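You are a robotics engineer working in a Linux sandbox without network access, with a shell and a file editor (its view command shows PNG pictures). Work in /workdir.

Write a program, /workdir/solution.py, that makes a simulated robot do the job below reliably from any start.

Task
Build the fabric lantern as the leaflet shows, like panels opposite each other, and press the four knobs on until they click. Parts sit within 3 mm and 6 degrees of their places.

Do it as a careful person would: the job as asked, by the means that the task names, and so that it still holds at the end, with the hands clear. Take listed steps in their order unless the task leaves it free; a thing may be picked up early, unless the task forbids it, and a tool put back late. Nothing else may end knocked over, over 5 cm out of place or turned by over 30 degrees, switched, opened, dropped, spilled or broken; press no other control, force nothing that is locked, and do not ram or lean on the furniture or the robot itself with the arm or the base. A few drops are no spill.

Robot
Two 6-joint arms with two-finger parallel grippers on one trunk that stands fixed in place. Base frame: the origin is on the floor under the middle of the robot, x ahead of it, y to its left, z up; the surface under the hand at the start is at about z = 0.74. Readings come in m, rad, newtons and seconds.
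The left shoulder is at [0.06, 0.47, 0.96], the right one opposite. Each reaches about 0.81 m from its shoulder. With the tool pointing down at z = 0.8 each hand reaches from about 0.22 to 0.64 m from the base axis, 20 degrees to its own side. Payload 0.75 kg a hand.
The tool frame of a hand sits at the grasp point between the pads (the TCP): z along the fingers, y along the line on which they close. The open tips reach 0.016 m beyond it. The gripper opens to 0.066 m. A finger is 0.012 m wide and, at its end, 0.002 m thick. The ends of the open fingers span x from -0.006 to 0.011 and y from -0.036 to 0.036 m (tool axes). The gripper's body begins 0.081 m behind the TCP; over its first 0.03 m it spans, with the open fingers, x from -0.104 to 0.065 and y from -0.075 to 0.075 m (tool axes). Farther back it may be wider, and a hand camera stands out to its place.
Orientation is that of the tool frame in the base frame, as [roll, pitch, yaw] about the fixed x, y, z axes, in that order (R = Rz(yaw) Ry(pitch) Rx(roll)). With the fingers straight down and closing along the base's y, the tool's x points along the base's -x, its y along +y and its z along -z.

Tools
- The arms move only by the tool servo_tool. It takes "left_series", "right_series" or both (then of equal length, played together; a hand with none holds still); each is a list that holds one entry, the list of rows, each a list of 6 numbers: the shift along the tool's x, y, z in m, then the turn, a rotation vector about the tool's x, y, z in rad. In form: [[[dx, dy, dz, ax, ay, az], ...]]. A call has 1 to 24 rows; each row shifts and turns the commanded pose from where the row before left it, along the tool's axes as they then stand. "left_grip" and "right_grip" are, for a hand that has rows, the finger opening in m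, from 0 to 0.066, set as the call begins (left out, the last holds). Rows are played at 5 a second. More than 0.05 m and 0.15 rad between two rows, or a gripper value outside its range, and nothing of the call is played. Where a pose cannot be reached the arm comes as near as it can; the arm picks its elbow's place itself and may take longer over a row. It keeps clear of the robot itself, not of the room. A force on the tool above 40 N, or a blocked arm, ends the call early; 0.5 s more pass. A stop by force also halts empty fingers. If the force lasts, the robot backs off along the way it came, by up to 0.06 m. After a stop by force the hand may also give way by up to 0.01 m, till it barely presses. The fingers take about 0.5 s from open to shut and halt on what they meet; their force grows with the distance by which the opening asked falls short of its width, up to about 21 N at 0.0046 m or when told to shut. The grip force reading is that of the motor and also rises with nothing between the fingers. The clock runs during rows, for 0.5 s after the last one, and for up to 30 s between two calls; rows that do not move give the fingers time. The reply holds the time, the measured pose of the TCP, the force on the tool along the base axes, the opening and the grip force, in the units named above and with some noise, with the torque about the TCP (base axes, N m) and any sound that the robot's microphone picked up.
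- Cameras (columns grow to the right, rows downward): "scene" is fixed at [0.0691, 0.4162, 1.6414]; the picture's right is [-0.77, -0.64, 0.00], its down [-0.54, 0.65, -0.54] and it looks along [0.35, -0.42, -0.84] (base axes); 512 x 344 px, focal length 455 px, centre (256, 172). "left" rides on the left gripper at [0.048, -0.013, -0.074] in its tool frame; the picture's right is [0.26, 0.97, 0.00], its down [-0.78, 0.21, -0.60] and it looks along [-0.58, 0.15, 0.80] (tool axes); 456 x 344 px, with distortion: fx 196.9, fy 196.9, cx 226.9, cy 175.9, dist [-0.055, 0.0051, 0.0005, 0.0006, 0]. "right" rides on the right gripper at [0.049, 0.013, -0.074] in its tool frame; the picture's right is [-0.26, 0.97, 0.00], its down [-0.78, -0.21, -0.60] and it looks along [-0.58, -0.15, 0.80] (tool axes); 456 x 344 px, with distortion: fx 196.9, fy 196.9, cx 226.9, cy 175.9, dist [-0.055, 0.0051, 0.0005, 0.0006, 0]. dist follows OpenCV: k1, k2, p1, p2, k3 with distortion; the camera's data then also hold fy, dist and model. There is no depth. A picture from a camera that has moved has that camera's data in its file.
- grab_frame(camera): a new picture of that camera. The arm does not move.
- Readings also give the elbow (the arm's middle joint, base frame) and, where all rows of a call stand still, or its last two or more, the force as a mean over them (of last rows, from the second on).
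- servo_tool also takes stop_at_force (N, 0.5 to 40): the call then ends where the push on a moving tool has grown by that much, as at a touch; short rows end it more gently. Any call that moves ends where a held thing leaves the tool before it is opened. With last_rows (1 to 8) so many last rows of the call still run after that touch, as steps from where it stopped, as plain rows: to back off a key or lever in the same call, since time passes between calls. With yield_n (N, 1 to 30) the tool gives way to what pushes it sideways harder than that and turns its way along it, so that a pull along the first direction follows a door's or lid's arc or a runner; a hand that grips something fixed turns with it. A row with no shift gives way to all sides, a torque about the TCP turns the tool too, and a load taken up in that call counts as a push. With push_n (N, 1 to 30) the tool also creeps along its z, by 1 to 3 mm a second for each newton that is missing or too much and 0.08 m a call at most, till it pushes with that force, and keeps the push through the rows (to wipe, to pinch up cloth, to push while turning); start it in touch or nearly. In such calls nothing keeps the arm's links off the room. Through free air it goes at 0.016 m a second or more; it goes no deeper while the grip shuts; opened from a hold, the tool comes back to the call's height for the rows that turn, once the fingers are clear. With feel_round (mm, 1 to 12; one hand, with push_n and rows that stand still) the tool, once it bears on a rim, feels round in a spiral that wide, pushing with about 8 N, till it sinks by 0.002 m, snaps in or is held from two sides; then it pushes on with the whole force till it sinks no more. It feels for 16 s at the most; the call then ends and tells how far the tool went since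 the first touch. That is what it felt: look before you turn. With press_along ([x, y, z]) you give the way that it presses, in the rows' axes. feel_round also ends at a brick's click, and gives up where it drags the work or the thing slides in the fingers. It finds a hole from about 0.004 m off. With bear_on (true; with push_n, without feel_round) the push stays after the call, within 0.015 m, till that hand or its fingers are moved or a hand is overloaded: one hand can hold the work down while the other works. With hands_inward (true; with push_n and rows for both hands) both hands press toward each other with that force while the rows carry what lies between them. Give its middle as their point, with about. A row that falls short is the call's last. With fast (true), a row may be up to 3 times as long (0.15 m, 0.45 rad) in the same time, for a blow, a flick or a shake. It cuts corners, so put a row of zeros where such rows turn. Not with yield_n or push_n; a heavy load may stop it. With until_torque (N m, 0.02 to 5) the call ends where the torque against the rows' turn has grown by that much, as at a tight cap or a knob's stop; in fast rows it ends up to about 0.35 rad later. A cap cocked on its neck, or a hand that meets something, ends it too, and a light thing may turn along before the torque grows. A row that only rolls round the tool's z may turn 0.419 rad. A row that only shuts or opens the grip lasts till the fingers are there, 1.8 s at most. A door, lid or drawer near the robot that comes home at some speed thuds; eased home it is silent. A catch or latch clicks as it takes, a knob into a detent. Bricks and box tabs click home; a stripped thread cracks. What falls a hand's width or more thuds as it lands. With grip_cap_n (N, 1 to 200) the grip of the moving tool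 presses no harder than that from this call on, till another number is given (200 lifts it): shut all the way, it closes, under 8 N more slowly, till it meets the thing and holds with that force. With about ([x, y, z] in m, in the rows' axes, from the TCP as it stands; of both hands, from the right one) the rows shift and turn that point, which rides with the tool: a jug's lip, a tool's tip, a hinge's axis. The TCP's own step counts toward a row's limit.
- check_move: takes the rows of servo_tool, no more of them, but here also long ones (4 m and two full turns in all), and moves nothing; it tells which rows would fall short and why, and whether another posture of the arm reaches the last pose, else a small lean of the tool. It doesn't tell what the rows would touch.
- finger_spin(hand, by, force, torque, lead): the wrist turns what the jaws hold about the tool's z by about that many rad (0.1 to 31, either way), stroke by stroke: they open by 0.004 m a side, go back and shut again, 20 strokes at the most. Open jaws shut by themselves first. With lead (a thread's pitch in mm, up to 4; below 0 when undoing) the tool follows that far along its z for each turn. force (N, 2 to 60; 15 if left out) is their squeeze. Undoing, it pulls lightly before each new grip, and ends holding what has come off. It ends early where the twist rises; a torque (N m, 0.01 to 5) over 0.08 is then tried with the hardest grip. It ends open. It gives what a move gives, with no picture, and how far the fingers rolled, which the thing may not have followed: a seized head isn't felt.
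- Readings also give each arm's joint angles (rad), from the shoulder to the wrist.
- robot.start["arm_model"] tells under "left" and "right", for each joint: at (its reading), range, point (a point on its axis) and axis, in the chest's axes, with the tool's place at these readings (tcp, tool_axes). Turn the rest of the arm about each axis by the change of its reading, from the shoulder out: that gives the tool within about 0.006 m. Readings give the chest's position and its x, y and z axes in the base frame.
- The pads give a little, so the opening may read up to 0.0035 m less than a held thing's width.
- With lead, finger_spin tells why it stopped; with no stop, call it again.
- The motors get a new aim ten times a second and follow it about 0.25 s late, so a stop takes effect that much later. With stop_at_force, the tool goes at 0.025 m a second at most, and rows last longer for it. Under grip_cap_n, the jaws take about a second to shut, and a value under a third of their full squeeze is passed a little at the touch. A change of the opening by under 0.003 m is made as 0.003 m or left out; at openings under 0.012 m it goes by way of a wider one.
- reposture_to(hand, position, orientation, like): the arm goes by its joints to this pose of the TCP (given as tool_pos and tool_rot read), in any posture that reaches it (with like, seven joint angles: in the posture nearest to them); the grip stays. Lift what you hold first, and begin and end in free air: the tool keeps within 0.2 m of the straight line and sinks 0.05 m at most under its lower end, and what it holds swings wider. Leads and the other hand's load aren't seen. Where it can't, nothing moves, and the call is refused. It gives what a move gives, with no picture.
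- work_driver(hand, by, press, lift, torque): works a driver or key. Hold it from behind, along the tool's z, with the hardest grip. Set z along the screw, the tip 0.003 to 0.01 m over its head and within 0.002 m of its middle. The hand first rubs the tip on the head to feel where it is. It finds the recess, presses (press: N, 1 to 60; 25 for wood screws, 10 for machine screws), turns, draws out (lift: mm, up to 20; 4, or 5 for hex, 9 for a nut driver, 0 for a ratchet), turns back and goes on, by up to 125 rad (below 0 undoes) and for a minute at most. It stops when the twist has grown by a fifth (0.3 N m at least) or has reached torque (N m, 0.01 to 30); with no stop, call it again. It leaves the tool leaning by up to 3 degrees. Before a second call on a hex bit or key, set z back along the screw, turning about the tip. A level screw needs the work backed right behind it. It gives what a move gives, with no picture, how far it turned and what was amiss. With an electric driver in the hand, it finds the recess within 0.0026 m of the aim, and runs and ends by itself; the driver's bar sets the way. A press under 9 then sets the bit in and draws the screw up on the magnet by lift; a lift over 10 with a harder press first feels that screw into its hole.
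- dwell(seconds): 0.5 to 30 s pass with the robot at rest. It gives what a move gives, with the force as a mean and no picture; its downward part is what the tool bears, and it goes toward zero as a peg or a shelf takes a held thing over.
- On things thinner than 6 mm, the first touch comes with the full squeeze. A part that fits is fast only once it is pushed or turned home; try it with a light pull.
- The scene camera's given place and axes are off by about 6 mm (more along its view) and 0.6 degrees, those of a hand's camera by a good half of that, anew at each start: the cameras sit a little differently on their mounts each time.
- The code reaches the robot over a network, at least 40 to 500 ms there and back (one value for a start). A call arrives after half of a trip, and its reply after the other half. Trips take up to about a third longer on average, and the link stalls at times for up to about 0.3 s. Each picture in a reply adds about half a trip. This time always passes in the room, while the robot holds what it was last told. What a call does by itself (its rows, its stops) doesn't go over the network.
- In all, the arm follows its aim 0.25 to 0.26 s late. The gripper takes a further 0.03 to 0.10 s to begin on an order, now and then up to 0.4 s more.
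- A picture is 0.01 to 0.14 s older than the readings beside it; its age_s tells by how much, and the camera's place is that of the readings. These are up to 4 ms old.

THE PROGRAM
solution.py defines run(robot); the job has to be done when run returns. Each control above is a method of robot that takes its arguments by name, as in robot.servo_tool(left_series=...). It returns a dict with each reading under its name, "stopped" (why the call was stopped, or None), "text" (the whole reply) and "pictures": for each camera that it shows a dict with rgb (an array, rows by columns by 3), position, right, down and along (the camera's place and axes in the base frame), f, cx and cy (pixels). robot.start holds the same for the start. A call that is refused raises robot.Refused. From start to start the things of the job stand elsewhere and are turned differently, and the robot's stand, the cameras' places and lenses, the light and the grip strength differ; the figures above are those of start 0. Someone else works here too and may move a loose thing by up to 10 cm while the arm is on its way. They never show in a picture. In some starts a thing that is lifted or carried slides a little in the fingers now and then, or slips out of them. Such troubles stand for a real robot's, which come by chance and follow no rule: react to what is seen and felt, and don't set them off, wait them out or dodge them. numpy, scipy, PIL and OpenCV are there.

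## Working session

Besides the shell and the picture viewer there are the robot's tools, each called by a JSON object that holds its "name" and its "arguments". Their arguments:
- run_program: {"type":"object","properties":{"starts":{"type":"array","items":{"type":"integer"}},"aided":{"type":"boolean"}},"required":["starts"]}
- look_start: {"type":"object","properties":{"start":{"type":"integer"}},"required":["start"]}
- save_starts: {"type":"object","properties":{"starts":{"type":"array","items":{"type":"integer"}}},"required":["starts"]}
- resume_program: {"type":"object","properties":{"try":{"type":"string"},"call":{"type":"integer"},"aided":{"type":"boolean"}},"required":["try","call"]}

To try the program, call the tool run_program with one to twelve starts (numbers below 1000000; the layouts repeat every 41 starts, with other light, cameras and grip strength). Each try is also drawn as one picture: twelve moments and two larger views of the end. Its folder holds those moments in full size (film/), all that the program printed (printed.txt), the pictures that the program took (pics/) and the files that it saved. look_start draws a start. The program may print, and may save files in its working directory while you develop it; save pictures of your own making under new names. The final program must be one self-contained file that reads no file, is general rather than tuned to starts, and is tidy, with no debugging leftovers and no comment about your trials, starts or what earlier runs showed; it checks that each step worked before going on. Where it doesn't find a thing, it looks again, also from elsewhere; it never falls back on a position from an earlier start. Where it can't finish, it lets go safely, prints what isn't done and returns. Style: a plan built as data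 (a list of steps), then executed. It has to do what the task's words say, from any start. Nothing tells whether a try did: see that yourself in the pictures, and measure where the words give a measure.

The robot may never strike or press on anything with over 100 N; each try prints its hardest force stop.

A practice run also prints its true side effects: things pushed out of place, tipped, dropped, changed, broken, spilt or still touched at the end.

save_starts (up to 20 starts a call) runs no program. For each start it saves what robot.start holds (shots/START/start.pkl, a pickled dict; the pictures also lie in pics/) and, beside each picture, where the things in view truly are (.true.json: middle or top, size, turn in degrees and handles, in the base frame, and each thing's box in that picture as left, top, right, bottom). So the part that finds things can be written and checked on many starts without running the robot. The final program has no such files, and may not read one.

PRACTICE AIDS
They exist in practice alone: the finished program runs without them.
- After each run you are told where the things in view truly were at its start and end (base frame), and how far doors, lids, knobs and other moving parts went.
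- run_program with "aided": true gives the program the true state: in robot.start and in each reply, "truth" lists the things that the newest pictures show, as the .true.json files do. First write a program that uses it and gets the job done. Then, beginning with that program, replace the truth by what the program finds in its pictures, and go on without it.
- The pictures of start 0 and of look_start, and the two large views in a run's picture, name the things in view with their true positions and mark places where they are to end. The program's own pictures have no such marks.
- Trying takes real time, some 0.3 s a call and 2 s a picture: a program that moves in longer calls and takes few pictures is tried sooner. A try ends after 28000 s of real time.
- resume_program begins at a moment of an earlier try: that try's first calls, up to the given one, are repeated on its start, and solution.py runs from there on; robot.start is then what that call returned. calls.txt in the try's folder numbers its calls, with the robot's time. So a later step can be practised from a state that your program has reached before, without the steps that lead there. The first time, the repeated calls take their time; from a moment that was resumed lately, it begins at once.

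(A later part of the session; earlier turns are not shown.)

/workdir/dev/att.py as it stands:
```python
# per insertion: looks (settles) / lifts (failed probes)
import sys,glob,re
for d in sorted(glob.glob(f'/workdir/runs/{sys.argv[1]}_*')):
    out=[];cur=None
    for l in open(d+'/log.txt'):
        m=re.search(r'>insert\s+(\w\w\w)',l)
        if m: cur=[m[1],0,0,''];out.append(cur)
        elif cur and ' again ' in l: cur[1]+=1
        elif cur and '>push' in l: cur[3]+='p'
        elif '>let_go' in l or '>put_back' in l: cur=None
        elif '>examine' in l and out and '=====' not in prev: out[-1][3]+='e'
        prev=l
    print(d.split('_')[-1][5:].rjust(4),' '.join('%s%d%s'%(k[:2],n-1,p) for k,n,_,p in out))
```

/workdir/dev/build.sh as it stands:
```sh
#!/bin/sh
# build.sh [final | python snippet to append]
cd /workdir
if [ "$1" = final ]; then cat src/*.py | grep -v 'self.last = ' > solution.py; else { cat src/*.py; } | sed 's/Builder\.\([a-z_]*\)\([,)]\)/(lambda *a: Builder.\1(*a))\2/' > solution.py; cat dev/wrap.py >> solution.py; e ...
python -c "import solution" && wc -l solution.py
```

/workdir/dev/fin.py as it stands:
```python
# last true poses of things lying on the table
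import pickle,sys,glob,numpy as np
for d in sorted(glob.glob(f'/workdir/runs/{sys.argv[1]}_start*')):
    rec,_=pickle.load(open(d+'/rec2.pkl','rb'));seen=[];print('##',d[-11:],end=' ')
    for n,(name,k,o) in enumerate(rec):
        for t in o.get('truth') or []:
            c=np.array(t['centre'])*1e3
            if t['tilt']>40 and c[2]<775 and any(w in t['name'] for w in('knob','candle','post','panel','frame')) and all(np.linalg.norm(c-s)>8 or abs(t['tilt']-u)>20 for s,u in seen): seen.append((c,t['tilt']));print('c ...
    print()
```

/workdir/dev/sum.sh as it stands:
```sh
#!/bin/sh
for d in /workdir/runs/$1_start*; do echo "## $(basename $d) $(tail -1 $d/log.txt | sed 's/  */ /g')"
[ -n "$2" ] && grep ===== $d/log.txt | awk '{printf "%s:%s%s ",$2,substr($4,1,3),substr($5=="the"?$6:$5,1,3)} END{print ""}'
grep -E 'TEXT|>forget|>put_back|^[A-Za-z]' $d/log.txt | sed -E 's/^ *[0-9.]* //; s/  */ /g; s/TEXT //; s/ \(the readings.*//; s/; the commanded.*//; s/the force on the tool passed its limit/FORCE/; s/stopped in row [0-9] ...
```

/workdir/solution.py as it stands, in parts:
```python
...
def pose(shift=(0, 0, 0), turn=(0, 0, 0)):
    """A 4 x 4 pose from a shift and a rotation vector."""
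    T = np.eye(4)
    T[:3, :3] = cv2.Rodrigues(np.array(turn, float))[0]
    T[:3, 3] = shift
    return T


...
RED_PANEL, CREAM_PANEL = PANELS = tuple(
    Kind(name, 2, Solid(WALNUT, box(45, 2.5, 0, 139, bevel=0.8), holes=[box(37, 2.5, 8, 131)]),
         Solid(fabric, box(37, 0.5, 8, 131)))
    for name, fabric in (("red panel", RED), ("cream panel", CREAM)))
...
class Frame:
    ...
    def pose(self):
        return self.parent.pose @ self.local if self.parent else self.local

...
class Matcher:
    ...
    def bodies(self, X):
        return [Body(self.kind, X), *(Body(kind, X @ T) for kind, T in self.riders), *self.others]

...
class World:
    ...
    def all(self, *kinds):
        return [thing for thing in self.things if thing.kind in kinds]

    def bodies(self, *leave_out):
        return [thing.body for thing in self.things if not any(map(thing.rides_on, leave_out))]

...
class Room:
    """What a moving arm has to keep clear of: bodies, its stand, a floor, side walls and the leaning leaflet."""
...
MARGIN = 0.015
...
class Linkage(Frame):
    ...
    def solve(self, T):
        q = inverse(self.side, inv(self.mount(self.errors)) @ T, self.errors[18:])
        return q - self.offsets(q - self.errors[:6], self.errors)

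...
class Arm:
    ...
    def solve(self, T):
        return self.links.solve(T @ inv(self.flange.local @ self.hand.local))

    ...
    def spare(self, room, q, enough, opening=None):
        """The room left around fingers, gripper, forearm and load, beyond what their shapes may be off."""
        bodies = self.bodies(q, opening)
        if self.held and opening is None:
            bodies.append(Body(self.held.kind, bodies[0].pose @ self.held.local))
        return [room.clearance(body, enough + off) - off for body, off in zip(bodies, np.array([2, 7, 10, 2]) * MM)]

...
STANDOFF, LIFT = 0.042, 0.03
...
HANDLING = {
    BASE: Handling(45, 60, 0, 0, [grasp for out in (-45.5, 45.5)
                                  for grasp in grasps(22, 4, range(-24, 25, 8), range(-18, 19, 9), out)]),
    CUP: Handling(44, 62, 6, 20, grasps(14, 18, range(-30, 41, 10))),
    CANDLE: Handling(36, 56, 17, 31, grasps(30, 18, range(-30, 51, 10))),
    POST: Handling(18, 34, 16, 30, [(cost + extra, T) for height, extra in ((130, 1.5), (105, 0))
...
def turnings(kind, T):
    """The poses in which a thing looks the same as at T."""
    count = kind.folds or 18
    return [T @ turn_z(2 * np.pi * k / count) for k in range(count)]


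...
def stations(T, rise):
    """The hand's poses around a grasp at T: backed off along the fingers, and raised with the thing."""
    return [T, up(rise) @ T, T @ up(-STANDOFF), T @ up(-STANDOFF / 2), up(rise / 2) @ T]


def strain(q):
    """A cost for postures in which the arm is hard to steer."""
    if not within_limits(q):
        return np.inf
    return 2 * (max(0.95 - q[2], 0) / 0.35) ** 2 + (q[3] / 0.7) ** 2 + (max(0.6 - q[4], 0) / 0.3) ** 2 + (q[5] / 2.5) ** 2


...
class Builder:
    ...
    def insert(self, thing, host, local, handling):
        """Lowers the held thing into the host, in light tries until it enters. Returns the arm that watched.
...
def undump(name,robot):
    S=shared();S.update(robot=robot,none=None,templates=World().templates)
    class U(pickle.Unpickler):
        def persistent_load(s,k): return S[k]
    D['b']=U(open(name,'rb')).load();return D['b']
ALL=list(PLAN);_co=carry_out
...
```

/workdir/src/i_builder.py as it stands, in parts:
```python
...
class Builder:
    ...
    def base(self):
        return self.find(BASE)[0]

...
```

```bash
cd /workdir; dev/sum.sh 030 | sed 's/c[0-9]* heard: snap|/S/g; s/c[0-9]* >put_back base[^|]*|//g; s/c[0-9]* heard: thud[^|]*|//g; s/|[^|:]*: the [a-z]* slipped out of the fingers/ SLIP/g'; python dev/fin.py 030
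```

```text
## 030_start25 1317.9 c674 real 1383 cpu 178
c136 >forget candle[ 310. -146. 828.] SLIP|c178 >forget post[489. 116. 921.] SLIP|stand post 4 in its socket: there is no way to move the post|c433 >forget knob[ 463. -280. 931.] SLIP|c443 >forget knob[ 391. -342. 882.] SLIP|set knob 4 on its pin: no knob was found|Failed set knob 4 on its pin|The lantern is built.|
## 030_start26 1016.1 c559 real 1084 cpu 134
c103 >forget candle[513. -65. 885.] SLIP|c202 >forget post[492. -5. 901.] SLIP|c389 >forget knob[ 483. -216. 923.] SLIP|c397 >forget knob[ 535. -114. 860.] SLIP|set knob 4 on its pin: the knob does not sit in its place|The lantern is built.|
## 030_start27 1773.7 c887 real 1767 cpu 203
c141 >forget candle[399. -81. 861.] SLIP|c209 >forget post[507. -13. 943.] SLIP|c504 >forget knob[ 392. -95. 1013.] SLIP|c513 >forget knob[ 388. -263. 932.] SLIP|set knob 3 on its pin: no knob was found|Failed set knob 3 on its pin|set knob 4 on its pin: no knob was found|Failed set knob 4 on its pin|The lantern is built.|
## 030_start29 1390.7 c715 real 1480 cpu 238
c144 >forget candle[ 430. -224. 988.] SLIP|c201 >forget post[431. 94. 929.] SLIP|stand post 2 in its socket: there is no way to move the post|c339 >forget knob[ 563. -272. 872.] SLIP|c349 >forget knob[ 349. -229. 898.] SLIP|set knob 3 on its pin: no knob was found|set knob 4 on its pin: no knob was found|Failed set knob 4 on its pin|The lantern is built.|
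## 030_start30 1298.5 c692 real 1380 cpu 208
c111 >forget candle[397. -66. 846.] SLIP|c203 >forget post[ 557. 70. 1024.] SLIP|c244 >forget post[598. -29. 749.]|c309 >forget post[535. 125. 749.]|stand post 4 in its socket: no post was found|c357 >forget post[567. 211. 749.]|stand post 4 in its socket: no post was found|c380 >forget post[543. 95. 749.]|stand post 4 in its socket: no post was found|Failed stand post 4 in its socket|c408 >forget knob[ 521. -189. 821.] SLIP|c419 >forget knob[ 439. -146. 876.] SLIP|c486 >forget knob[ 439. -146. 749.]|set knob 3 on its pin: the knob is not where it was|c512 >forget knob[316. -6. 925.]|set knob 3 on its pin: the knob does not sit in its place|c568 >forget knob[317. -6. 925.]|set knob 3 on its pin: the knob does not sit in its place|set knob 3 on its pin: no knob was found|Failed set knob 3 on its pin|set knob 4 on its pin: no knob was found|The lantern is built.|
## 030_start31 1052.8 c544 real 1113 cpu 174
c41 >forget cup[327. 39. 750.]|lay the base between the arms: the cup is not where it was|c143 >forget candle[ 283. -146. 834.] SLIP|set the candle into the cup: there is no way to move the candle|Failed set the candle into the cup|clear the space around the base: there is no way to move the knob|c183 >forget post[433. 14. 907.] SLIP|c370 >forget knob[ 444. -251. 968.] SLIP|c384 >forget knob[399. -51. 913.] SLIP|The lantern is built.|
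## 030_start25 c305 post 572 91 753 t90| c338 post 496 541 756 t91| 
## 030_start26 c103 candle 574 -32 758 t90| c124 candle 467 -550 764 t90| c141 candle 476 -539 765 t91| c209 post 569 -56 749 t90| c276 post 548 510 758 t90| c278 post 549 510 749 t90| 
## 030_start27 c141 candle 499 -18 759 t123| c142 candle 508 -17 758 t90| c209 post 436 59 756 t85| c505 knob -1297 540 11 t85| c513 knob 263 -469 747 t139| c514 knob 284 -610 11 t85| 
## 030_start29 c144 candle 592 -175 765 t75| c145 candle 596 -142 758 t90| c201 post 513 36 751 t90| c240 post 468 388 756 t91| c349 knob 335 -144 751 t104| 
## 030_start30 c111 candle 449 -40 758 t90| c130 candle 603 -435 762 t90| c203 post 530 123 773 t90| 
## 030_start31 c143 candle 233 -208 758 t91| c144 candle 206 -220 758 t90| c192 post 400 -81 749 t90| c271 post 442 365 755 t90| 
```

```bash
cd /workdir && cp -r src dev/src_030 && dev/build.sh ''; cat > dev/s.sh <<'EOF'
#!/bin/sh
/workdir/dev/sum.sh $1 | sed 's/c[0-9]* heard: snap|/S/g; s/c[0-9]* >put_back base[^|]*|//g; s/|[^|:]*: the [a-z ]* slipped out of the fingers/ SLIP/g; s/|[^|:]*: the [a-z ]* is not where it was/ MOVED/g'
EOF
chmod +x dev/s.sh
```

```text
2307 solution.py
```

{"name": "run_program", "arguments": {"starts": [7,14,23,32,33,34,35,36,37,38,39,40], "aided": true}}

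```text
start 7: the program ran to its end; ended at 1111 s after 506 calls; force stops 0; side effects: none; picture: runs/031_start7/film.png
truly, at the start (base frame, m): lantern base middle [0.45, -0.047, 0.752], turned -65.0 degrees; brass candle cup middle [0.348, 0.101, 0.75], turned -134.0 degrees; battery candle middle [0.301, -0.015, 0.769], turned 13.0 degrees; grooved post middle [0.516, 0.334, 0.835], turned -167.0 degrees; red lantern panel middle [0.402, -0.23, 0.815], turned -31.0 degrees; grooved post middle [0.528, 0.283, 0.835], turned 103.0 degrees; cream lantern panel middle [0.38, -0.266, 0.815], turned -31.0 degrees; grooved post middle [0.539, 0.232, 0.835], turned 103.0 degrees; red lantern panel middle [0.356, -0.308, 0.815], turned -31.0 degrees; grooved post middle [0.551, 0.181, 0.835], turned -167.0 degrees; cream lantern panel middle [0.328, -0.354, 0.815], turned -31.0 degrees; lantern top frame middle [0.301, 0.337, 0.768], turned -72.0 degrees; red knob middle [0.262, -0.073, 0.749], turned 111.0 degrees; red knob middle [0.45, 0.12, 0.749], turned 106.0 degrees; red knob middle [0.213, 0.17, 0.749], turned 142.0 degrees; red knob middle [0.518, 0.085, 0.749], turned -3.0 degrees
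truly, at the end (base frame, m): lantern base middle [0.286, -0.067, 0.752], turned -69.0 degrees; grooved post middle [0.35, -0.096, 0.836], turned 111.0 degrees; red lantern panel middle [0.267, -0.021, 0.833], turned 21.0 degrees; grooved post middle [0.257, -0.132, 0.835], turned 21.0 degrees; cream lantern panel middle [0.333, -0.049, 0.833], turned 111.0 degrees; grooved post middle [0.315, -0.003, 0.835], turned -160.0 degrees; red lantern panel middle [0.304, -0.114, 0.833], turned 21.0 degrees; grooved post middle [0.221, -0.039, 0.836], turned -69.0 degrees; cream lantern panel middle [0.239, -0.085, 0.833], turned 111.0 degrees; lantern top frame middle [0.286, -0.067, 0.932], turned 21.0 degrees; red knob middle [0.35, -0.096, 0.923], turned -151.0 degrees; red knob middle [0.315, -0.003, 0.923], turned 99.0 degrees; red knob middle [0.221, -0.039, 0.923], turned -112.0 degrees; red knob middle [0.257, -0.132, 0.923], turned -31.0 degrees; panel block middle [0.366, -0.29, 0.752], turned -121.0 degrees

start 14: the program ran to its end; ended at 1237 s after 619 calls; force stops 0; side effects: none; picture: runs/031_start14/film.png
truly, at the start (base frame, m): lantern base middle [0.325, -0.014, 0.752], turned 0.0 degrees; brass candle cup middle [0.371, -0.291, 0.75], turned -72.0 degrees; battery candle middle [0.363, -0.176, 0.769], turned 136.0 degrees; grooved post middle [0.451, 0.295, 0.835], turned -178.0 degrees; red lantern panel middle [0.49, -0.242, 0.815], turned 1.0 degrees; grooved post middle [0.454, 0.243, 0.835], turned 92.0 degrees; cream lantern panel middle [0.491, -0.284, 0.815], turned 1.0 degrees; grooved post middle [0.456, 0.191, 0.835], turned 92.0 degrees; red lantern panel middle [0.492, -0.332, 0.815], turned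 1.0 degrees; grooved post middle [0.458, 0.139, 0.835], turned -178.0 degrees; cream lantern panel middle [0.493, -0.386, 0.815], turned 1.0 degrees; lantern top frame middle [0.329, 0.263, 0.768], turned 86.0 degrees; red knob middle [0.461, -0.068, 0.749], turned 150.0 degrees; post block middle [0.455, 0.217, 0.752], turned -88.0 degrees; panel block middle [0.492, -0.311, 0.752], turned -89.0 degrees; leaflet middle [0.727, -0.043, 0.873], turned -100.0 degrees
truly, at the end (base frame, m): lantern base middle [0.292, -0.074, 0.752], turned 24.0 degrees; brass candle cup middle [0.292, -0.075, 0.767], turned -162.0 degrees; battery candle middle [0.292, -0.075, 0.79], turned 155.0 degrees; grooved post middle [0.358, -0.1, 0.835], turned 114.0 degrees; grooved post middle [0.266, -0.14, 0.835], turned 24.0 degrees; cream lantern panel middle [0.338, -0.054, 0.833], turned 114.0 degrees; red lantern panel middle [0.312, -0.12, 0.833], turned 24.0 degrees; grooved post middle [0.226, -0.049, 0.835], turned -66.0 degrees; cream lantern panel middle [0.246, -0.094, 0.833], turned 114.0 degrees; lantern top frame middle [0.292, -0.074, 0.932], turned -156.0 degrees; red knob middle [0.266, -0.14, 0.923], turned -12.0 degrees; red knob middle [0.226, -0.049, 0.923], turned 125.0 degrees; panel block middle [0.491, -0.311, 0.752], turned -89.0 degrees; post block middle [0.454, 0.218, 0.752], turned -88.0 degrees

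start 23: the program ran to its end; ended at 1316 s after 643 calls; force stops 0; side effects: none; picture: runs/031_start23/film.png
truly, at the start (base frame, m): lantern base middle [0.433, 0.077, 0.752], turned -67.0 degrees; brass candle cup middle [0.618, -0.235, 0.75], turned 81.0 degrees; battery candle middle [0.437, -0.104, 0.769], turned 113.0 degrees; grooved post middle [0.589, 0.211, 0.835], turned -168.0 degrees; red lantern panel middle [0.449, -0.205, 0.815], turned 23.0 degrees; grooved post middle [0.6, 0.16, 0.835], turned 102.0 degrees; cream lantern panel middle [0.465, -0.244, 0.815], turned 23.0 degrees; grooved post middle [0.611, 0.109, 0.835], turned 102.0 degrees; red lantern panel middle [0.484, -0.288, 0.815], turned 23.0 degrees; grooved post middle [0.622, 0.059, 0.835], turned -168.0 degrees; cream lantern panel middle [0.505, -0.338, 0.815], turned 23.0 degrees; lantern top frame middle [0.44, 0.284, 0.768], turned 71.0 degrees; red knob middle [0.328, -0.13, 0.749], turned -111.0 degrees; red knob middle [0.552, -0.109, 0.749], turned -84.0 degrees; red knob middle [0.555, 0.353, 0.749], turned 162.0 degrees; red knob middle [0.31, -0.026, 0.749], turned -62.0 degrees
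truly, at the end (base frame, m): lantern base middle [0.353, -0.066, 0.752], turned -60.0 degrees; grooved post middle [0.371, 0.003, 0.835], turned -150.0 degrees; red lantern panel middle [0.328, -0.022, 0.833], turned 30.0 degrees; grooved post middle [0.285, -0.048, 0.835], turned -60.0 degrees; cream lantern panel middle [0.31, -0.091, 0.833], turned 120.0 degrees; grooved post middle [0.335, -0.134, 0.835], turned 30.0 degrees; red lantern panel middle [0.378, -0.109, 0.833], turned 30.0 degrees; grooved post middle [0.422, -0.084, 0.835], turned 120.0 degrees; cream lantern panel middle [0.396, -0.04, 0.833], turned 120.0 degrees; lantern top frame middle [0.353, -0.065, 0.932], turned -150.0 degrees; red knob middle [0.335, -0.134, 0.923], turned -80.0 degrees; red knob middle [0.285, -0.048, 0.923], turned 1.0 degrees; red knob middle [0.371, 0.003, 0.923], turned 121.0 degrees; red knob middle [0.422, -0.084, 0.923], turned -15.0 degrees; panel block middle [0.476, -0.269, 0.752], turned -67.0 degrees

start 32: the program ran to its end; ended at 1186 s after 660 calls; force stops 0; side effects: none; picture: runs/031_start32/film.png
truly, at the start (base frame, m): lantern base middle [0.473, -0.035, 0.752], turned 18.0 degrees; brass candle cup middle [0.31, -0.247, 0.75], turned -94.0 degrees; battery candle middle [0.343, -0.17, 0.769], turned -176.0 degrees; grooved post middle [0.505, 0.341, 0.835], turned 178.0 degrees; red lantern panel middle [0.498, -0.213, 0.815], turned 0.0 degrees; grooved post middle [0.503, 0.289, 0.835], turned 88.0 degrees; cream lantern panel middle [0.499, -0.255, 0.815], turned 0.0 degrees; grooved post middle [0.502, 0.237, 0.835], turned 88.0 degrees; red lantern panel middle [0.499, -0.303, 0.815], turned 0.0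 degrees; grooved post middle [0.501, 0.185, 0.835], turned 178.0 degrees; cream lantern panel middle [0.499, -0.357, 0.815], turned 0.0 degrees; lantern top frame middle [0.337, 0.294, 0.768], turned -93.0 degrees; red knob middle [0.4, 0.133, 0.749], turned 20.0 degrees; red knob middle [0.354, 0.046, 0.749], turned 12.0 degrees; red knob middle [0.348, -0.024, 0.749], turned 109.0 degrees; red knob middle [0.247, 0.023, 0.749], turned -23.0 degrees
truly, at the end (base frame, m): lantern base middle [0.291, -0.071, 0.752], turned 21.0 degrees; grooved post middle [0.319, -0.006, 0.835], turned -160.0 degrees; red lantern panel middle [0.272, -0.024, 0.833], turned 22.0 degrees; grooved post middle [0.226, -0.043, 0.835], turned -68.0 degrees; cream lantern panel middle [0.337, -0.052, 0.833], turned 112.0 degrees; grooved post middle [0.263, -0.136, 0.835], turned 22.0 degrees; red lantern panel middle [0.309, -0.118, 0.833], turned 22.0 degrees; grooved post middle [0.356, -0.099, 0.835], turned 112.0 degrees; cream lantern panel middle [0.245, -0.09, 0.833], turned 112.0 degrees; lantern top frame middle [0.291, -0.071, 0.932], turned 21.0 degrees; red knob middle [0.226, -0.043, 0.923], turned -3.0 degrees; red knob middle [0.319, -0.006, 0.923], turned 125.0 degrees; red knob middle [0.263, -0.136, 0.923], turned 118.0 degrees; panel block middle [0.499, -0.282, 0.752], turned -90.0 degrees; post block middle [0.501, 0.264, 0.752], turned -91.0 degrees

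start 33: the program ran to its end; ended at 843 s after 483 calls; force stops 0; side effects: none; picture: runs/031_start33/film.png
truly, at the start (base frame, m): lantern base middle [0.563, 0.012, 0.752], turned -92.0 degrees; brass candle cup middle [0.387, -0.104, 0.75], turned 3.0 degrees; battery candle middle [0.35, 0.077, 0.769], turned 31.0 degrees; grooved post middle [0.637, 0.399, 0.835], turned -180.0 degrees; red lantern panel middle [0.53, -0.152, 0.815], turned 13.0 degrees; grooved post middle [0.637, 0.347, 0.835], turned 90.0 degrees; cream lantern panel middle [0.54, -0.192, 0.815], turned 13.0 degrees; grooved post middle [0.637, 0.295, 0.835], turned 90.0 degrees; red lantern panel middle [0.551, -0.239, 0.815], turned 13.0 degrees; grooved post middle [0.638, 0.243, 0.835], turned -180.0 degrees; cream lantern panel middle [0.563, -0.292, 0.815], turned 13.0 degrees; lantern top frame middle [0.416, 0.293, 0.768], turned 177.0 degrees; red knob middle [0.431, -0.038, 0.749], turned -116.0 degrees; red knob middle [0.319, -0.05, 0.749], turned -58.0 degrees; red knob middle [0.577, 0.184, 0.749], turned -80.0 degrees; red knob middle [0.421, 0.03, 0.749], turned 168.0 degrees
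truly, at the end (base frame, m): lantern base middle [0.393, -0.07, 0.752], turned -55.0 degrees; grooved post middle [0.405, 0.0, 0.835], turned -146.0 degrees; red lantern panel middle [0.363, -0.028, 0.833], turned 35.0 degrees; grooved post middle [0.323, -0.057, 0.835], turned -53.0 degrees; cream lantern panel middle [0.54, -0.192, 0.815], turned 13.0 degrees; grooved post middle [0.381, -0.139, 0.835], turned 35.0 degrees; red lantern panel middle [0.422, -0.11, 0.833], turned 36.0 degrees; grooved post middle [0.462, -0.082, 0.835], turned 125.0 degrees; cream lantern panel middle [0.352, -0.099, 0.833], turned 125.0 degrees; lantern top frame middle [0.416, 0.293, 0.768], turned 177.0 degrees; red knob middle [0.425, -0.382, 0.749], turned -156.0 degrees; red knob middle [0.325, -0.359, 0.749], turned -98.0 degrees; red knob middle [0.577, 0.184, 0.749], turned -80.0 degrees; red knob middle [0.322, 0.141, 0.749], turned 148.0 degrees

start 34: the program ran to its end; ended at 1040 s after 570 calls; force stops 0; side effects: none; picture: runs/031_start34/film.png
truly, at the start (base frame, m): lantern base middle [0.365, 0.016, 0.752], turned -100.0 degrees; brass candle cup middle [0.253, -0.147, 0.75], turned 124.0 degrees; battery candle middle [0.225, 0.006, 0.769], turned -164.0 degrees; grooved post middle [0.501, 0.257, 0.835], turned -178.0 degrees; red lantern panel middle [0.446, -0.271, 0.815], turned -3.0 degrees; grooved post middle [0.502, 0.205, 0.835], turned 92.0 degrees; cream lantern panel middle [0.444, -0.312, 0.815], turned -3.0 degrees; grooved post middle [0.504, 0.153, 0.835], turned 92.0 degrees; red lantern panel middle [0.442, -0.36, 0.815], turned -3.0 degrees; grooved post middle [0.505, 0.101, 0.835], turned -178.0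 degrees; cream lantern panel middle [0.439, -0.414, 0.815], turned -3.0 degrees; lantern top frame middle [0.275, 0.32, 0.768], turned -91.0 degrees; red knob middle [0.237, -0.051, 0.749], turned 114.0 degrees; red knob middle [0.423, -0.111, 0.749], turned -98.0 degrees; red knob middle [0.289, 0.158, 0.749], turned 176.0 degrees; red knob middle [0.478, 0.008, 0.749], turned -51.0 degrees
truly, at the end (base frame, m): lantern base middle [0.297, -0.063, 0.752], turned -67.0 degrees; grooved post middle [0.324, 0.003, 0.835], turned -157.0 degrees; red lantern panel middle [0.278, -0.016, 0.833], turned 22.0 degrees; grooved post middle [0.232, -0.036, 0.836], turned -68.0 degrees; cream lantern panel middle [0.343, -0.043, 0.833], turned 113.0 degrees; grooved post middle [0.27, -0.128, 0.835], turned 23.0 degrees; red lantern panel middle [0.316, -0.109, 0.833], turned 23.0 degrees; grooved post middle [0.363, -0.09, 0.836], turned 113.0 degrees; cream lantern panel middle [0.251, -0.082, 0.833], turned 113.0 degrees; lantern top frame middle [0.297, -0.062, 0.932], turned 22.0 degrees; red knob middle [0.27, -0.128, 0.923], turned 10.0 degrees; red knob middle [0.363, -0.09, 0.923], turned -33.0 degrees; red knob middle [0.324, 0.003, 0.923], turned -159.0 degrees; red knob middle [0.231, -0.036, 0.923], turned -20.0 degrees; panel block middle [0.443, -0.339, 0.752], turned -93.0 degrees

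start 35: the program ran to its end; ended at 1146 s after 618 calls; force stops 0; side effects: none; picture: runs/031_start35/film.png
truly, at the start (base frame, m): lantern base middle [0.472, -0.106, 0.752], turned 125.0 degrees; brass candle cup middle [0.309, -0.306, 0.75], turned -169.0 degrees; battery candle middle [0.223, -0.191, 0.769], turned 61.0 degrees; grooved post middle [0.485, 0.268, 0.835], turned -179.0 degrees; red lantern panel middle [0.483, -0.27, 0.815], turned 11.0 degrees; grooved post middle [0.486, 0.216, 0.835], turned 91.0 degrees; cream lantern panel middle [0.491, -0.311, 0.815], turned 11.0 degrees; grooved post middle [0.487, 0.164, 0.835], turned 91.0 degrees; red lantern panel middle [0.5, -0.359, 0.815], turned 11.0 degrees; grooved post middle [0.487, 0.112, 0.835], turned -179.0 degrees; cream lantern panel middle [0.51, -0.412, 0.815], turned 11.0 degrees; lantern top frame middle [0.314, 0.137, 0.768], turned 89.0 degrees; red knob middle [0.337, -0.014, 0.749], turned -94.0 degrees; red knob middle [0.495, 0.044, 0.749], turned 22.0 degrees; red knob middle [0.322, -0.152, 0.749], turned 119.0 degrees; red knob middle [0.55, 0.175, 0.749], turned -132.0 degrees
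truly, at the end (base frame, m): lantern base middle [0.281, -0.07, 0.752], turned 112.0 degrees; grooved post middle [0.346, -0.098, 0.835], turned 112.0 degrees; red lantern panel middle [0.262, -0.023, 0.833], turned 22.0 degrees; grooved post middle [0.253, -0.135, 0.835], turned 22.0 degrees; cream lantern panel middle [0.328, -0.051, 0.833], turned 112.0 degrees; grooved post middle [0.216, -0.042, 0.835], turned -68.0 degrees; red lantern panel middle [0.299, -0.116, 0.833], turned 21.0 degrees; grooved post middle [0.309, -0.005, 0.835], turned -159.0 degrees; lantern top frame middle [0.281, -0.07, 0.932], turned 22.0 degrees; red knob middle [0.216, -0.042, 0.923], turned -8.0 degrees; red knob middle [0.253, -0.135, 0.923], turned 166.0 degrees; red knob middle [0.309, -0.005, 0.923], turned 179.0 degrees; panel block middle [0.496, -0.338, 0.752], turned -79.0 degrees

start 36: the program ran to its end; ended at 1159 s after 573 calls; force stops 0; side effects: none; picture: runs/031_start36/film.png
truly, at the start (base frame, m): lantern base middle [0.447, -0.033, 0.752], turned 174.0 degrees; battery candle middle [0.453, 0.101, 0.769], turned 151.0 degrees; grooved post middle [0.549, 0.351, 0.835], turned 156.0 degrees; red lantern panel middle [0.45, -0.25, 0.815], turned 8.0 degrees; grooved post middle [0.528, 0.303, 0.835], turned 66.0 degrees; cream lantern panel middle [0.456, -0.291, 0.815], turned 8.0 degrees; grooved post middle [0.507, 0.256, 0.835], turned 66.0 degrees; red lantern panel middle [0.462, -0.339, 0.815], turned 8.0 degrees; grooved post middle [0.486, 0.208, 0.835], turned 156.0 degrees; cream lantern panel middle [0.47, -0.393, 0.815], turned 8.0 degrees; lantern top frame middle [0.309, 0.285, 0.768], turned -179.0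 degrees; red knob middle [0.301, 0.093, 0.749], turned -34.0 degrees; red knob middle [0.386, -0.157, 0.749], turned -152.0 degrees; red knob middle [0.342, 0.154, 0.749], turned -75.0 degrees; red knob middle [0.274, 0.039, 0.749], turned -158.0 degrees; panel block middle [0.46, -0.318, 0.752], turned -82.0 degrees
truly, at the end (base frame, m): lantern base middle [0.29, -0.071, 0.752], turned -159.0 degrees; grooved post middle [0.319, -0.006, 0.836], turned -159.0 degrees; red lantern panel middle [0.271, -0.024, 0.833], turned 21.0 degrees; grooved post middle [0.225, -0.042, 0.836], turned -69.0 degrees; cream lantern panel middle [0.337, -0.053, 0.833], turned 111.0 degrees; grooved post middle [0.262, -0.135, 0.835], turned 21.0 degrees; red lantern panel middle [0.308, -0.118, 0.833], turned 21.0 degrees; grooved post middle [0.355, -0.099, 0.835], turned 112.0 degrees; cream lantern panel middle [0.243, -0.088, 0.833], turned 111.0 degrees; lantern top frame middle [0.29, -0.07, 0.932], turned 21.0 degrees; red knob middle [0.225, -0.042, 0.923], turned -73.0 degrees; red knob middle [0.262, -0.135, 0.923], turned -113.0 degrees; red knob middle [0.319, -0.006, 0.923], turned -89.0 degrees; red knob middle [0.355, -0.099, 0.923], turned -55.0 degrees; panel block middle [0.46, -0.318, 0.752], turned -82.0 degrees; post block middle [0.517, 0.28, 0.752], turned -114.0 degrees

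start 37: the program ran to its end; ended at 1101 s after 602 calls; force stops 0; side effects: none; picture: runs/031_start37/film.png
truly, at the start (base frame, m): lantern base middle [0.487, -0.084, 0.752], turned 71.0 degrees; brass candle cup middle [0.318, -0.176, 0.75], turned 20.0 degrees; battery candle middle [0.242, -0.154, 0.769], turned -52.0 degrees; grooved post middle [0.513, 0.281, 0.835], turned 151.0 degrees; red lantern panel middle [0.44, -0.29, 0.815], turned 29.0 degrees; grooved post middle [0.487, 0.235, 0.835], turned 61.0 degrees; cream lantern panel middle [0.461, -0.326, 0.815], turned 29.0 degrees; grooved post middle [0.462, 0.19, 0.835], turned 61.0 degrees; red lantern panel middle [0.484, -0.368, 0.815], turned 29.0 degrees; grooved post middle [0.437, 0.145, 0.835], turned 151.0 degrees; cream lantern panel middle [0.51, -0.416, 0.815], turned 29.0 degrees; lantern top frame middle [0.303, 0.317, 0.768], turned -100.0 degrees; red knob middle [0.326, -0.022, 0.749], turned -103.0 degrees; red knob middle [0.287, 0.205, 0.749], turned -117.0 degrees; red knob middle [0.307, -0.08, 0.749], turned 48.0 degrees; red knob middle [0.54, 0.054, 0.749], turned 115.0 degrees
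truly, at the end (base frame, m): lantern base middle [0.278, -0.067, 0.752], turned 111.0 degrees; grooved post middle [0.343, -0.095, 0.836], turned 113.0 degrees; red lantern panel middle [0.259, -0.02, 0.833], turned 22.0 degrees; grooved post middle [0.25, -0.131, 0.835], turned 21.0 degrees; cream lantern panel middle [0.231, -0.084, 0.833], turned 111.0 degrees; grooved post middle [0.213, -0.038, 0.836], turned -69.0 degrees; red lantern panel middle [0.297, -0.113, 0.833], turned 22.0 degrees; grooved post middle [0.306, -0.002, 0.835], turned -159.0 degrees; cream lantern panel middle [0.324, -0.048, 0.833], turned 111.0 degrees; lantern top frame middle [0.278, -0.066, 0.932], turned 22.0 degrees; red knob middle [0.306, -0.002, 0.923], turned -95.0 degrees; red knob middle [0.25, -0.131, 0.923], turned 108.0 degrees; red knob middle [0.213, -0.038, 0.923], turned 83.0 degrees; panel block middle [0.474, -0.35, 0.752], turned -61.0 degrees; post block middle [0.474, 0.213, 0.752], turned -120.0 degrees

start 38: the program ran to its end; ended at 1081 s after 621 calls; force stops 0; side effects: none; picture: runs/031_start38/film.png
truly, at the start (base frame, m): lantern base middle [0.561, -0.032, 0.752], turned 150.0 degrees; brass candle cup middle [0.335, 0.023, 0.75], turned -128.0 degrees; battery candle middle [0.458, 0.101, 0.769], turned 64.0 degrees; grooved post middle [0.682, 0.29, 0.835], turned 140.0 degrees; red lantern panel middle [0.582, -0.3, 0.815], turned -6.0 degrees; grooved post middle [0.649, 0.25, 0.835], turned 50.0 degrees; cream lantern panel middle [0.577, -0.342, 0.815], turned -6.0 degrees; grooved post middle [0.616, 0.21, 0.835], turned 50.0 degrees; red lantern panel middle [0.572, -0.389, 0.815], turned -6.0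 degrees; grooved post middle [0.583, 0.17, 0.835], turned 140.0 degrees; cream lantern panel middle [0.567, -0.443, 0.815], turned -6.0 degrees; lantern top frame middle [0.396, 0.236, 0.768], turned 46.0 degrees; red knob middle [0.53, -0.184, 0.749], turned 62.0 degrees; red knob middle [0.439, -0.162, 0.749], turned 68.0 degrees; red knob middle [0.336, -0.159, 0.749], turned 174.0 degrees; red knob middle [0.391, -0.106, 0.749], turned -153.0 degrees
truly, at the end (base frame, m): lantern base middle [0.351, -0.074, 0.752], turned 118.0 degrees; grooved post middle [0.418, -0.096, 0.836], turned 118.0 degrees; red lantern panel middle [0.328, -0.03, 0.833], turned 27.0 degrees; grooved post middle [0.33, -0.142, 0.836], turned 27.0 degrees; grooved post middle [0.284, -0.053, 0.836], turned -62.0 degrees; red lantern panel middle [0.374, -0.119, 0.833], turned 27.0 degrees; grooved post middle [0.372, -0.007, 0.835], turned -152.0 degrees; cream lantern panel middle [0.307, -0.098, 0.833], turned 117.0 degrees; lantern top frame middle [0.351, -0.074, 0.932], turned -153.0 degrees; red knob middle [0.33, -0.142, 0.923], turned -143.0 degrees; red knob middle [0.284, -0.053, 0.923], turned -98.0 degrees; panel block middle [0.575, -0.369, 0.752], turned -96.0 degrees

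start 39: the program ran to its end; ended at 996 s after 569 calls; force stops 0; side effects: none; picture: runs/031_start39/film.png
truly, at the start (base frame, m): lantern base middle [0.461, -0.066, 0.752], turned -95.0 degrees; brass candle cup middle [0.59, -0.104, 0.75], turned -9.0 degrees; battery candle middle [0.33, -0.056, 0.769], turned -107.0 degrees; grooved post middle [0.544, 0.278, 0.835], turned -175.0 degrees; red lantern panel middle [0.514, -0.311, 0.815], turned 14.0 degrees; grooved post middle [0.549, 0.227, 0.835], turned 95.0 degrees; cream lantern panel middle [0.525, -0.352, 0.815], turned 14.0 degrees; grooved post middle [0.554, 0.175, 0.835], turned 95.0 degrees; red lantern panel middle [0.537, -0.398, 0.815], turned 14.0 degrees; grooved post middle [0.558, 0.123, 0.835], turned -175.0 degrees; cream lantern panel middle [0.55, -0.451, 0.815], turned 14.0 degrees; lantern top frame middle [0.406, 0.133, 0.768], turned 168.0 degrees; red knob middle [0.274, 0.089, 0.749], turned 112.0 degrees; red knob middle [0.361, -0.242, 0.749], turned 69.0 degrees; red knob middle [0.338, -0.162, 0.749], turned 61.0 degrees; red knob middle [0.445, -0.215, 0.749], turned -142.0 degrees
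truly, at the end (base frame, m): lantern base middle [0.299, -0.075, 0.752], turned -68.0 degrees; brass candle cup middle [0.299, -0.076, 0.767], turned 46.0 degrees; battery candle middle [0.299, -0.075, 0.79], turned -100.0 degrees; grooved post middle [0.326, -0.01, 0.835], turned -158.0 degrees; red lantern panel middle [0.28, -0.029, 0.833], turned 22.0 degrees; grooved post middle [0.233, -0.047, 0.836], turned -68.0 degrees; cream lantern panel middle [0.345, -0.057, 0.833], turned 112.0 degrees; grooved post middle [0.271, -0.14, 0.835], turned 22.0 degrees; red lantern panel middle [0.317, -0.122, 0.833], turned 22.0 degrees; grooved post middle [0.364, -0.103, 0.836], turned 112.0 degrees; cream lantern panel middle [0.252, -0.093, 0.833], turned 112.0 degrees; lantern top frame middle [0.299, -0.074, 0.932], turned 22.0 degrees; red knob middle [0.233, -0.047, 0.923], turned -119.0 degrees; red knob middle [0.326, -0.01, 0.923], turned 113.0 degrees; red knob middle [0.271, -0.14, 0.923], turned 125.0 degrees; red knob middle [0.364, -0.103, 0.923], turned -94.0 degrees

start 40: the program ran to its end; ended at 1116 s after 543 calls; force stops 0; side effects: none; picture: runs/031_start40/film.png
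truly, at the start (base frame, m): lantern base middle [0.418, -0.08, 0.752], turned 152.0 degrees; brass candle cup middle [0.244, -0.095, 0.75], turned 158.0 degrees; battery candle middle [0.278, -0.212, 0.769], turned -73.0 degrees; grooved post middle [0.551, 0.302, 0.835], turned 162.0 degrees; red lantern panel middle [0.509, -0.276, 0.815], turned -31.0 degrees; grooved post middle [0.535, 0.253, 0.835], turned 72.0 degrees; cream lantern panel middle [0.487, -0.311, 0.815], turned -31.0 degrees; grooved post middle [0.518, 0.204, 0.835], turned 72.0 degrees; red lantern panel middle [0.462, -0.352, 0.815], turned -31.0 degrees; grooved post middle [0.502, 0.154, 0.835], turned 162.0 degrees; cream lantern panel middle [0.434, -0.399, 0.815], turned -31.0 degrees; lantern top frame middle [0.318, 0.278, 0.768], turned 12.0 degrees; red knob middle [0.344, -0.205, 0.749], turned 50.0 degrees; red knob middle [0.423, 0.165, 0.749], turned 144.0 degrees; red knob middle [0.553, 0.016, 0.749], turned 98.0 degrees; red knob middle [0.278, -0.301, 0.749], turned 166.0 degrees
truly, at the end (base frame, m): lantern base middle [0.289, -0.072, 0.752], turned 111.0 degrees; grooved post middle [0.354, -0.1, 0.835], turned 111.0 degrees; red lantern panel middle [0.27, -0.025, 0.833], turned 21.0 degrees; grooved post middle [0.26, -0.136, 0.835], turned 21.0 degrees; cream lantern panel middle [0.336, -0.054, 0.833], turned 111.0 degrees; grooved post middle [0.224, -0.043, 0.835], turned -69.0 degrees; red lantern panel middle [0.307, -0.119, 0.833], turned 21.0 degrees; grooved post middle [0.317, -0.007, 0.835], turned -157.0 degrees; lantern top frame middle [0.289, -0.071, 0.932], turned -159.0 degrees; red knob middle [0.26, -0.136, 0.923], turned -163.0 degrees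; red knob middle [0.317, -0.007, 0.923], turned 123.0 degrees; red knob middle [0.224, -0.043, 0.923], turned 61.0 degrees; red knob middle [0.354, -0.1, 0.923], turned -109.0 degrees; panel block middle [0.473, -0.335, 0.752], turned -121.0 degrees
```

```bash
cd /workdir; dev/s.sh 031; python dev/att.py 031
```

```text
## 031_start14 1236.4 c619 real 1568 cpu 119
SSSSThe lantern is built.|
## 031_start23 1315.8 c643 real 1597 cpu 121
SSpress knob 3 until it clicks: the knob did not click|SSThe lantern is built.|
## 031_start32 1185.7 c660 real 1454 cpu 129
c226 left hand out of reach, approached as far as the arm can: row 1 (row 1: the arm can't take that pose from|c262 left hand out of reach, approached as far as the arm can: row 1 (row 1: the arm can't take that pose from|SSSSThe lantern is built.|
## 031_start33  843.3 c483 real 991 cpu 107
c87 >forget candle[347. 76. 769.]|c131 (left hand): the held thing left the tool|c132 >forget base[354. -68. 758.] SLIP|slide cream panel 2 into the grooves: there is no way to move the cream panel|Not done: slide cream panel 2 into the grooves|
## 031_start34 1040.0 c570 real 1324 cpu 135
SSSSThe lantern is built.|
## 031_start35 1145.5 c618 real 1466 cpu 125
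SSc533 >forget knob[556. 176. 749.] MOVED|SSThe lantern is built.|
## 031_start36 1158.9 c573 real 1405 cpu 116
c176 left hand out of reach, approached as far as the arm can: row 1 (row 1: the arm can't take that pose from|SSSSThe lantern is built.|
## 031_start37 1101.1 c602 real 1352 cpu 143
c63 >forget cup[ 324. -180. 750.] MOVED|SSSSThe lantern is built.|
## 031_start38 1081.4 c621 real 1438 cpu 117
SSpress knob 3 until it clicks: the knob did not click|SSThe lantern is built.|
## 031_start39  995.9 c569 real 1252 cpu 111
SSSSThe lantern is built.|
## 031_start40 1115.7 c543 real 1379 cpu 114
c190 left hand out of reach, approached as far as the arm can: row 1 (row 1: the arm can't take that pose from|c400 left hand out of reach, approached as far as the arm can: row 1 (row 1: the arm can't take that pose from|SSSSThe lantern is built.|
## 031_start7 1110.4 c506 real 1306 cpu 113
c174 left hand out of reach, approached as far as the arm can: row 1 (row 1: the arm can't take that pose from|SSSSThe lantern is built.|
  14 cu1 ca1 po13pp po1pp po1 po3 re2pp re2 cr3 cr3 to1pp kn1 kn1 kn3 kn2e
  23 cu1 ca1 po1pp po3p po2 po1pp po2 re2 re4 cr2 cr4 to1pp kn1 kn8 kn1e kn1
  32 cu2 ca1 po9pp po2pp po4pp po1pp re2pp re2 cr3 cr2 to1pp kn2 kn2 kn1 kn1e
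  33 cu6 ca1 po1pp po1p po1 po2p po4 re2pp re5 cr2
  34 cu1 ca1 po2 po1 po1 po1 re2pp re3 cr2 cr4 to1pp kn1 kn1 kn1 kn1
  35 cu1 ca1 po1pp po18pp po1 po1 re3pp re3 cr2 cr2 to1pp kn1 kn1eee kn1 kn1e
  36 cu1 ca1 po1pp po1p po1 po1 re2pp re2 cr2 cr2p to2pp kn1 kn1 kn1 kn3e
  37 cu2 ca1 po1 po5pp po1 po1 re5 re2 cr2 cr2 to1pp kn1 kn1 kn1 kn1
  38 cu1 ca1p po5pp po4pp po1pp po1pp re2 re2 cr2p cr2pp to1pp kn1 kn1 kn1e kn1
  39 cu1 ca2 po1pp po1pp po1p po3 re2 re6 cr4 cr2 to1pp kn1 kn1 kn1 kn1e
  40 cu2ee ca1 po2 po5pp po1 po1 re4 re2 cr2 cr6 to1pp kn1 kn1 kn1 kn1e
   7 cu1 ca1 po1 po1pp po1 po2 re2pp re2 cr2 cr2 to1pp kn1 kn1 kn1 kn1
```

```bash
cd /workdir && grep ===== runs/031_start33/log.txt | tail -4; cat > /tmp/a.py <<'EOF'
import sys;sys.path.insert(0,'/workdir')
from solution import *
import glob,re
cs=sorted(int(re.findall(r'ck(\d+)',f)[0]) for f in glob.glob('runs/031_start33/ck*'))
b=undump('runs/031_start33/ck%d.pkl'%cs[-1],None);w=b.world
print(w.table_edge,b.base.pose[:3,3]*1e3)
th=[t for t in w.all(CREAM_PANEL) if not t.seat][0];seat=[s for s in ALL if 'cream panel 2' in s.text][0].arguments[0]
room=Room(w,w.bodies(th))
for arm in w.arms:
  for c,g in HANDLING[th.kind].grasps:
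    out=[]
    for T,rise in [(th.pose@g,LIFT)]+[(b.base.pose@L@g,.173) for L in turnings(th.kind,seat.local)]:
        Q=[arm.solve(S) for S in stations(T,rise)]
        st=[strain(q) for q in Q[:3]]
        out.append((np.round(st,0),(np.min([arm.spare(room,q,MARGIN,.024) for q in Q],0)*1e3).round()) if min(st)<np.inf else None)
    if any(out): print(arm.name,round(np.degrees(np.arctan2(g[0,2],-g[2,2]))),round(g[1,1]),*[('%s%s'%o if o else '-') for o in out])
EOF
OMP_NUM_THREADS=1 python /tmp/a.py
```

```text
 694.7 c397  ===== slide red panel 2 into the grooves
 770.5 c446  ===== slide cream panel 1 into the grooves
 828.9 c480  ===== slide cream panel 2 into the grooves
 828.9 c480  ===== take the hands away
0.2760000000000001 [389.1 -70.3 739.8]
left 20 1 - - [ 0. inf  0.][11. 15. 15.]
left 25 1 - - [ 0. inf  0.][10. 15. 15.]
left 30 1 - - [ 0. inf  0.][ 9. 14. 15.]
left 35 1 - - [0. 1. 0.][ 6. 14. 15.]
left -20 -1 - [ 0. inf  0.][11. 15. 15.] -
left -25 -1 - [ 0. inf  0.][10. 15. 15.] -
left -30 -1 - [ 0. inf  0.][ 9. 14. 15.] -
left -35 -1 - [0. 1. 0.][ 6. 14. 15.] -
right -35 1 - - [ 1. inf  1.][ 4. 15. 15.]
right -30 1 - - [ 1. inf  1.][ 7. 15. 15.]
right -25 1 - - [ 1. inf  1.][10. 15. 15.]
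right -20 1 - - [ 1. inf  1.][13. 15. 15.]
right -15 1 - - [ 1. inf  1.][15. 15. 15.]
right -10 1 - - [ 1. inf  1.][15. 15. 15.]
right -5 1 [ 1. inf inf][15. 15. 15.] [ 2. inf inf][15. 15. 15.] [ 1. inf  2.][15. 15. 15.]
right 0 1 [0. 0. 1.][15. 15. 15.] [ 1. inf inf][15. 15. 15.] [ 1. inf inf][15. 15. 15.]
right 5 1 [0. 0. 0.][15. 15. 15.] [ 1. inf  2.][15. 15. 15.] [ 2. inf inf][15. 15. 15.]
right 10 1 [0. 0. 0.][15. 15. 15.] [ 1. inf  1.][15. 15. 15.] [ 2. inf inf][15. 15. 15.]
right 15 1 [0. 0. 0.][15. 15. 15.] [ 1. inf  1.][15. 15. 15.] -
right 20 1 [0. 0. 0.][15. 15. 15.] [ 1. inf  1.][11. 15. 15.] -
right 25 1 [0. 0. 0.][15. 15. 15.] [ 1. inf  1.][10. 15. 15.] -
right 30 1 [0. 0. 0.][15. 15. 15.] [ 1. inf  1.][ 8. 14. 15.] -
right 35 1 [1. 0. 0.][15. 15. 15.] [ 1. inf  1.][ 6. 14. 15.] -
right 35 -1 [1. 1. 1.][15. 15. 15.] [ 1. inf  1.][ 4. 15. 15.] -
right 30 -1 [1. 1. 1.][15. 15. 15.] [ 1. inf  1.][ 7. 15. 15.] -
right 25 -1 [1. 1. 1.][15. 15. 15.] [ 1. inf  1.][10. 15. 15.] -
right 20 -1 [1. 1. 1.][15. 15. 15.] [ 1. inf  1.][13. 15. 15.] -
right 15 -1 [1. 1. 1.][15. 15. 15.] [ 1. inf  1.][15. 15. 15.] -
right 10 -1 [1. 1. 1.][15. 15. 15.] [ 1. inf  1.][15. 15. 15.] -
right 5 -1 [1. 1. 1.][15. 15. 15.] [ 1. inf  2.][15. 15. 15.] [ 2. inf inf][15. 15. 15.]
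right 0 -1 [1. 1. 2.][15. 15. 15.] [ 1. inf inf][15. 15. 15.] [ 1. inf inf][15. 15. 15.]
right -5 -1 [ 2.  3. inf][15. 15. 15.] [ 2. inf inf][15. 15. 15.] [ 1. inf  2.][15. 15. 15.]
right -10 -1 - [ 2. inf inf][15. 15. 15.] [ 1. inf  1.][15. 15. 15.]
right -15 -1 - - [ 1. inf  1.][15. 15. 15.]
right -20 -1 - - [ 1. inf  1.][11. 15. 15.]
right -25 -1 - - [ 1. inf  1.][10. 15. 15.]
right -30 -1 - - [ 1. inf  1.][ 8. 14. 15.]
right -35 -1 - - [ 1. inf  1.][ 6. 14. 15.]
```

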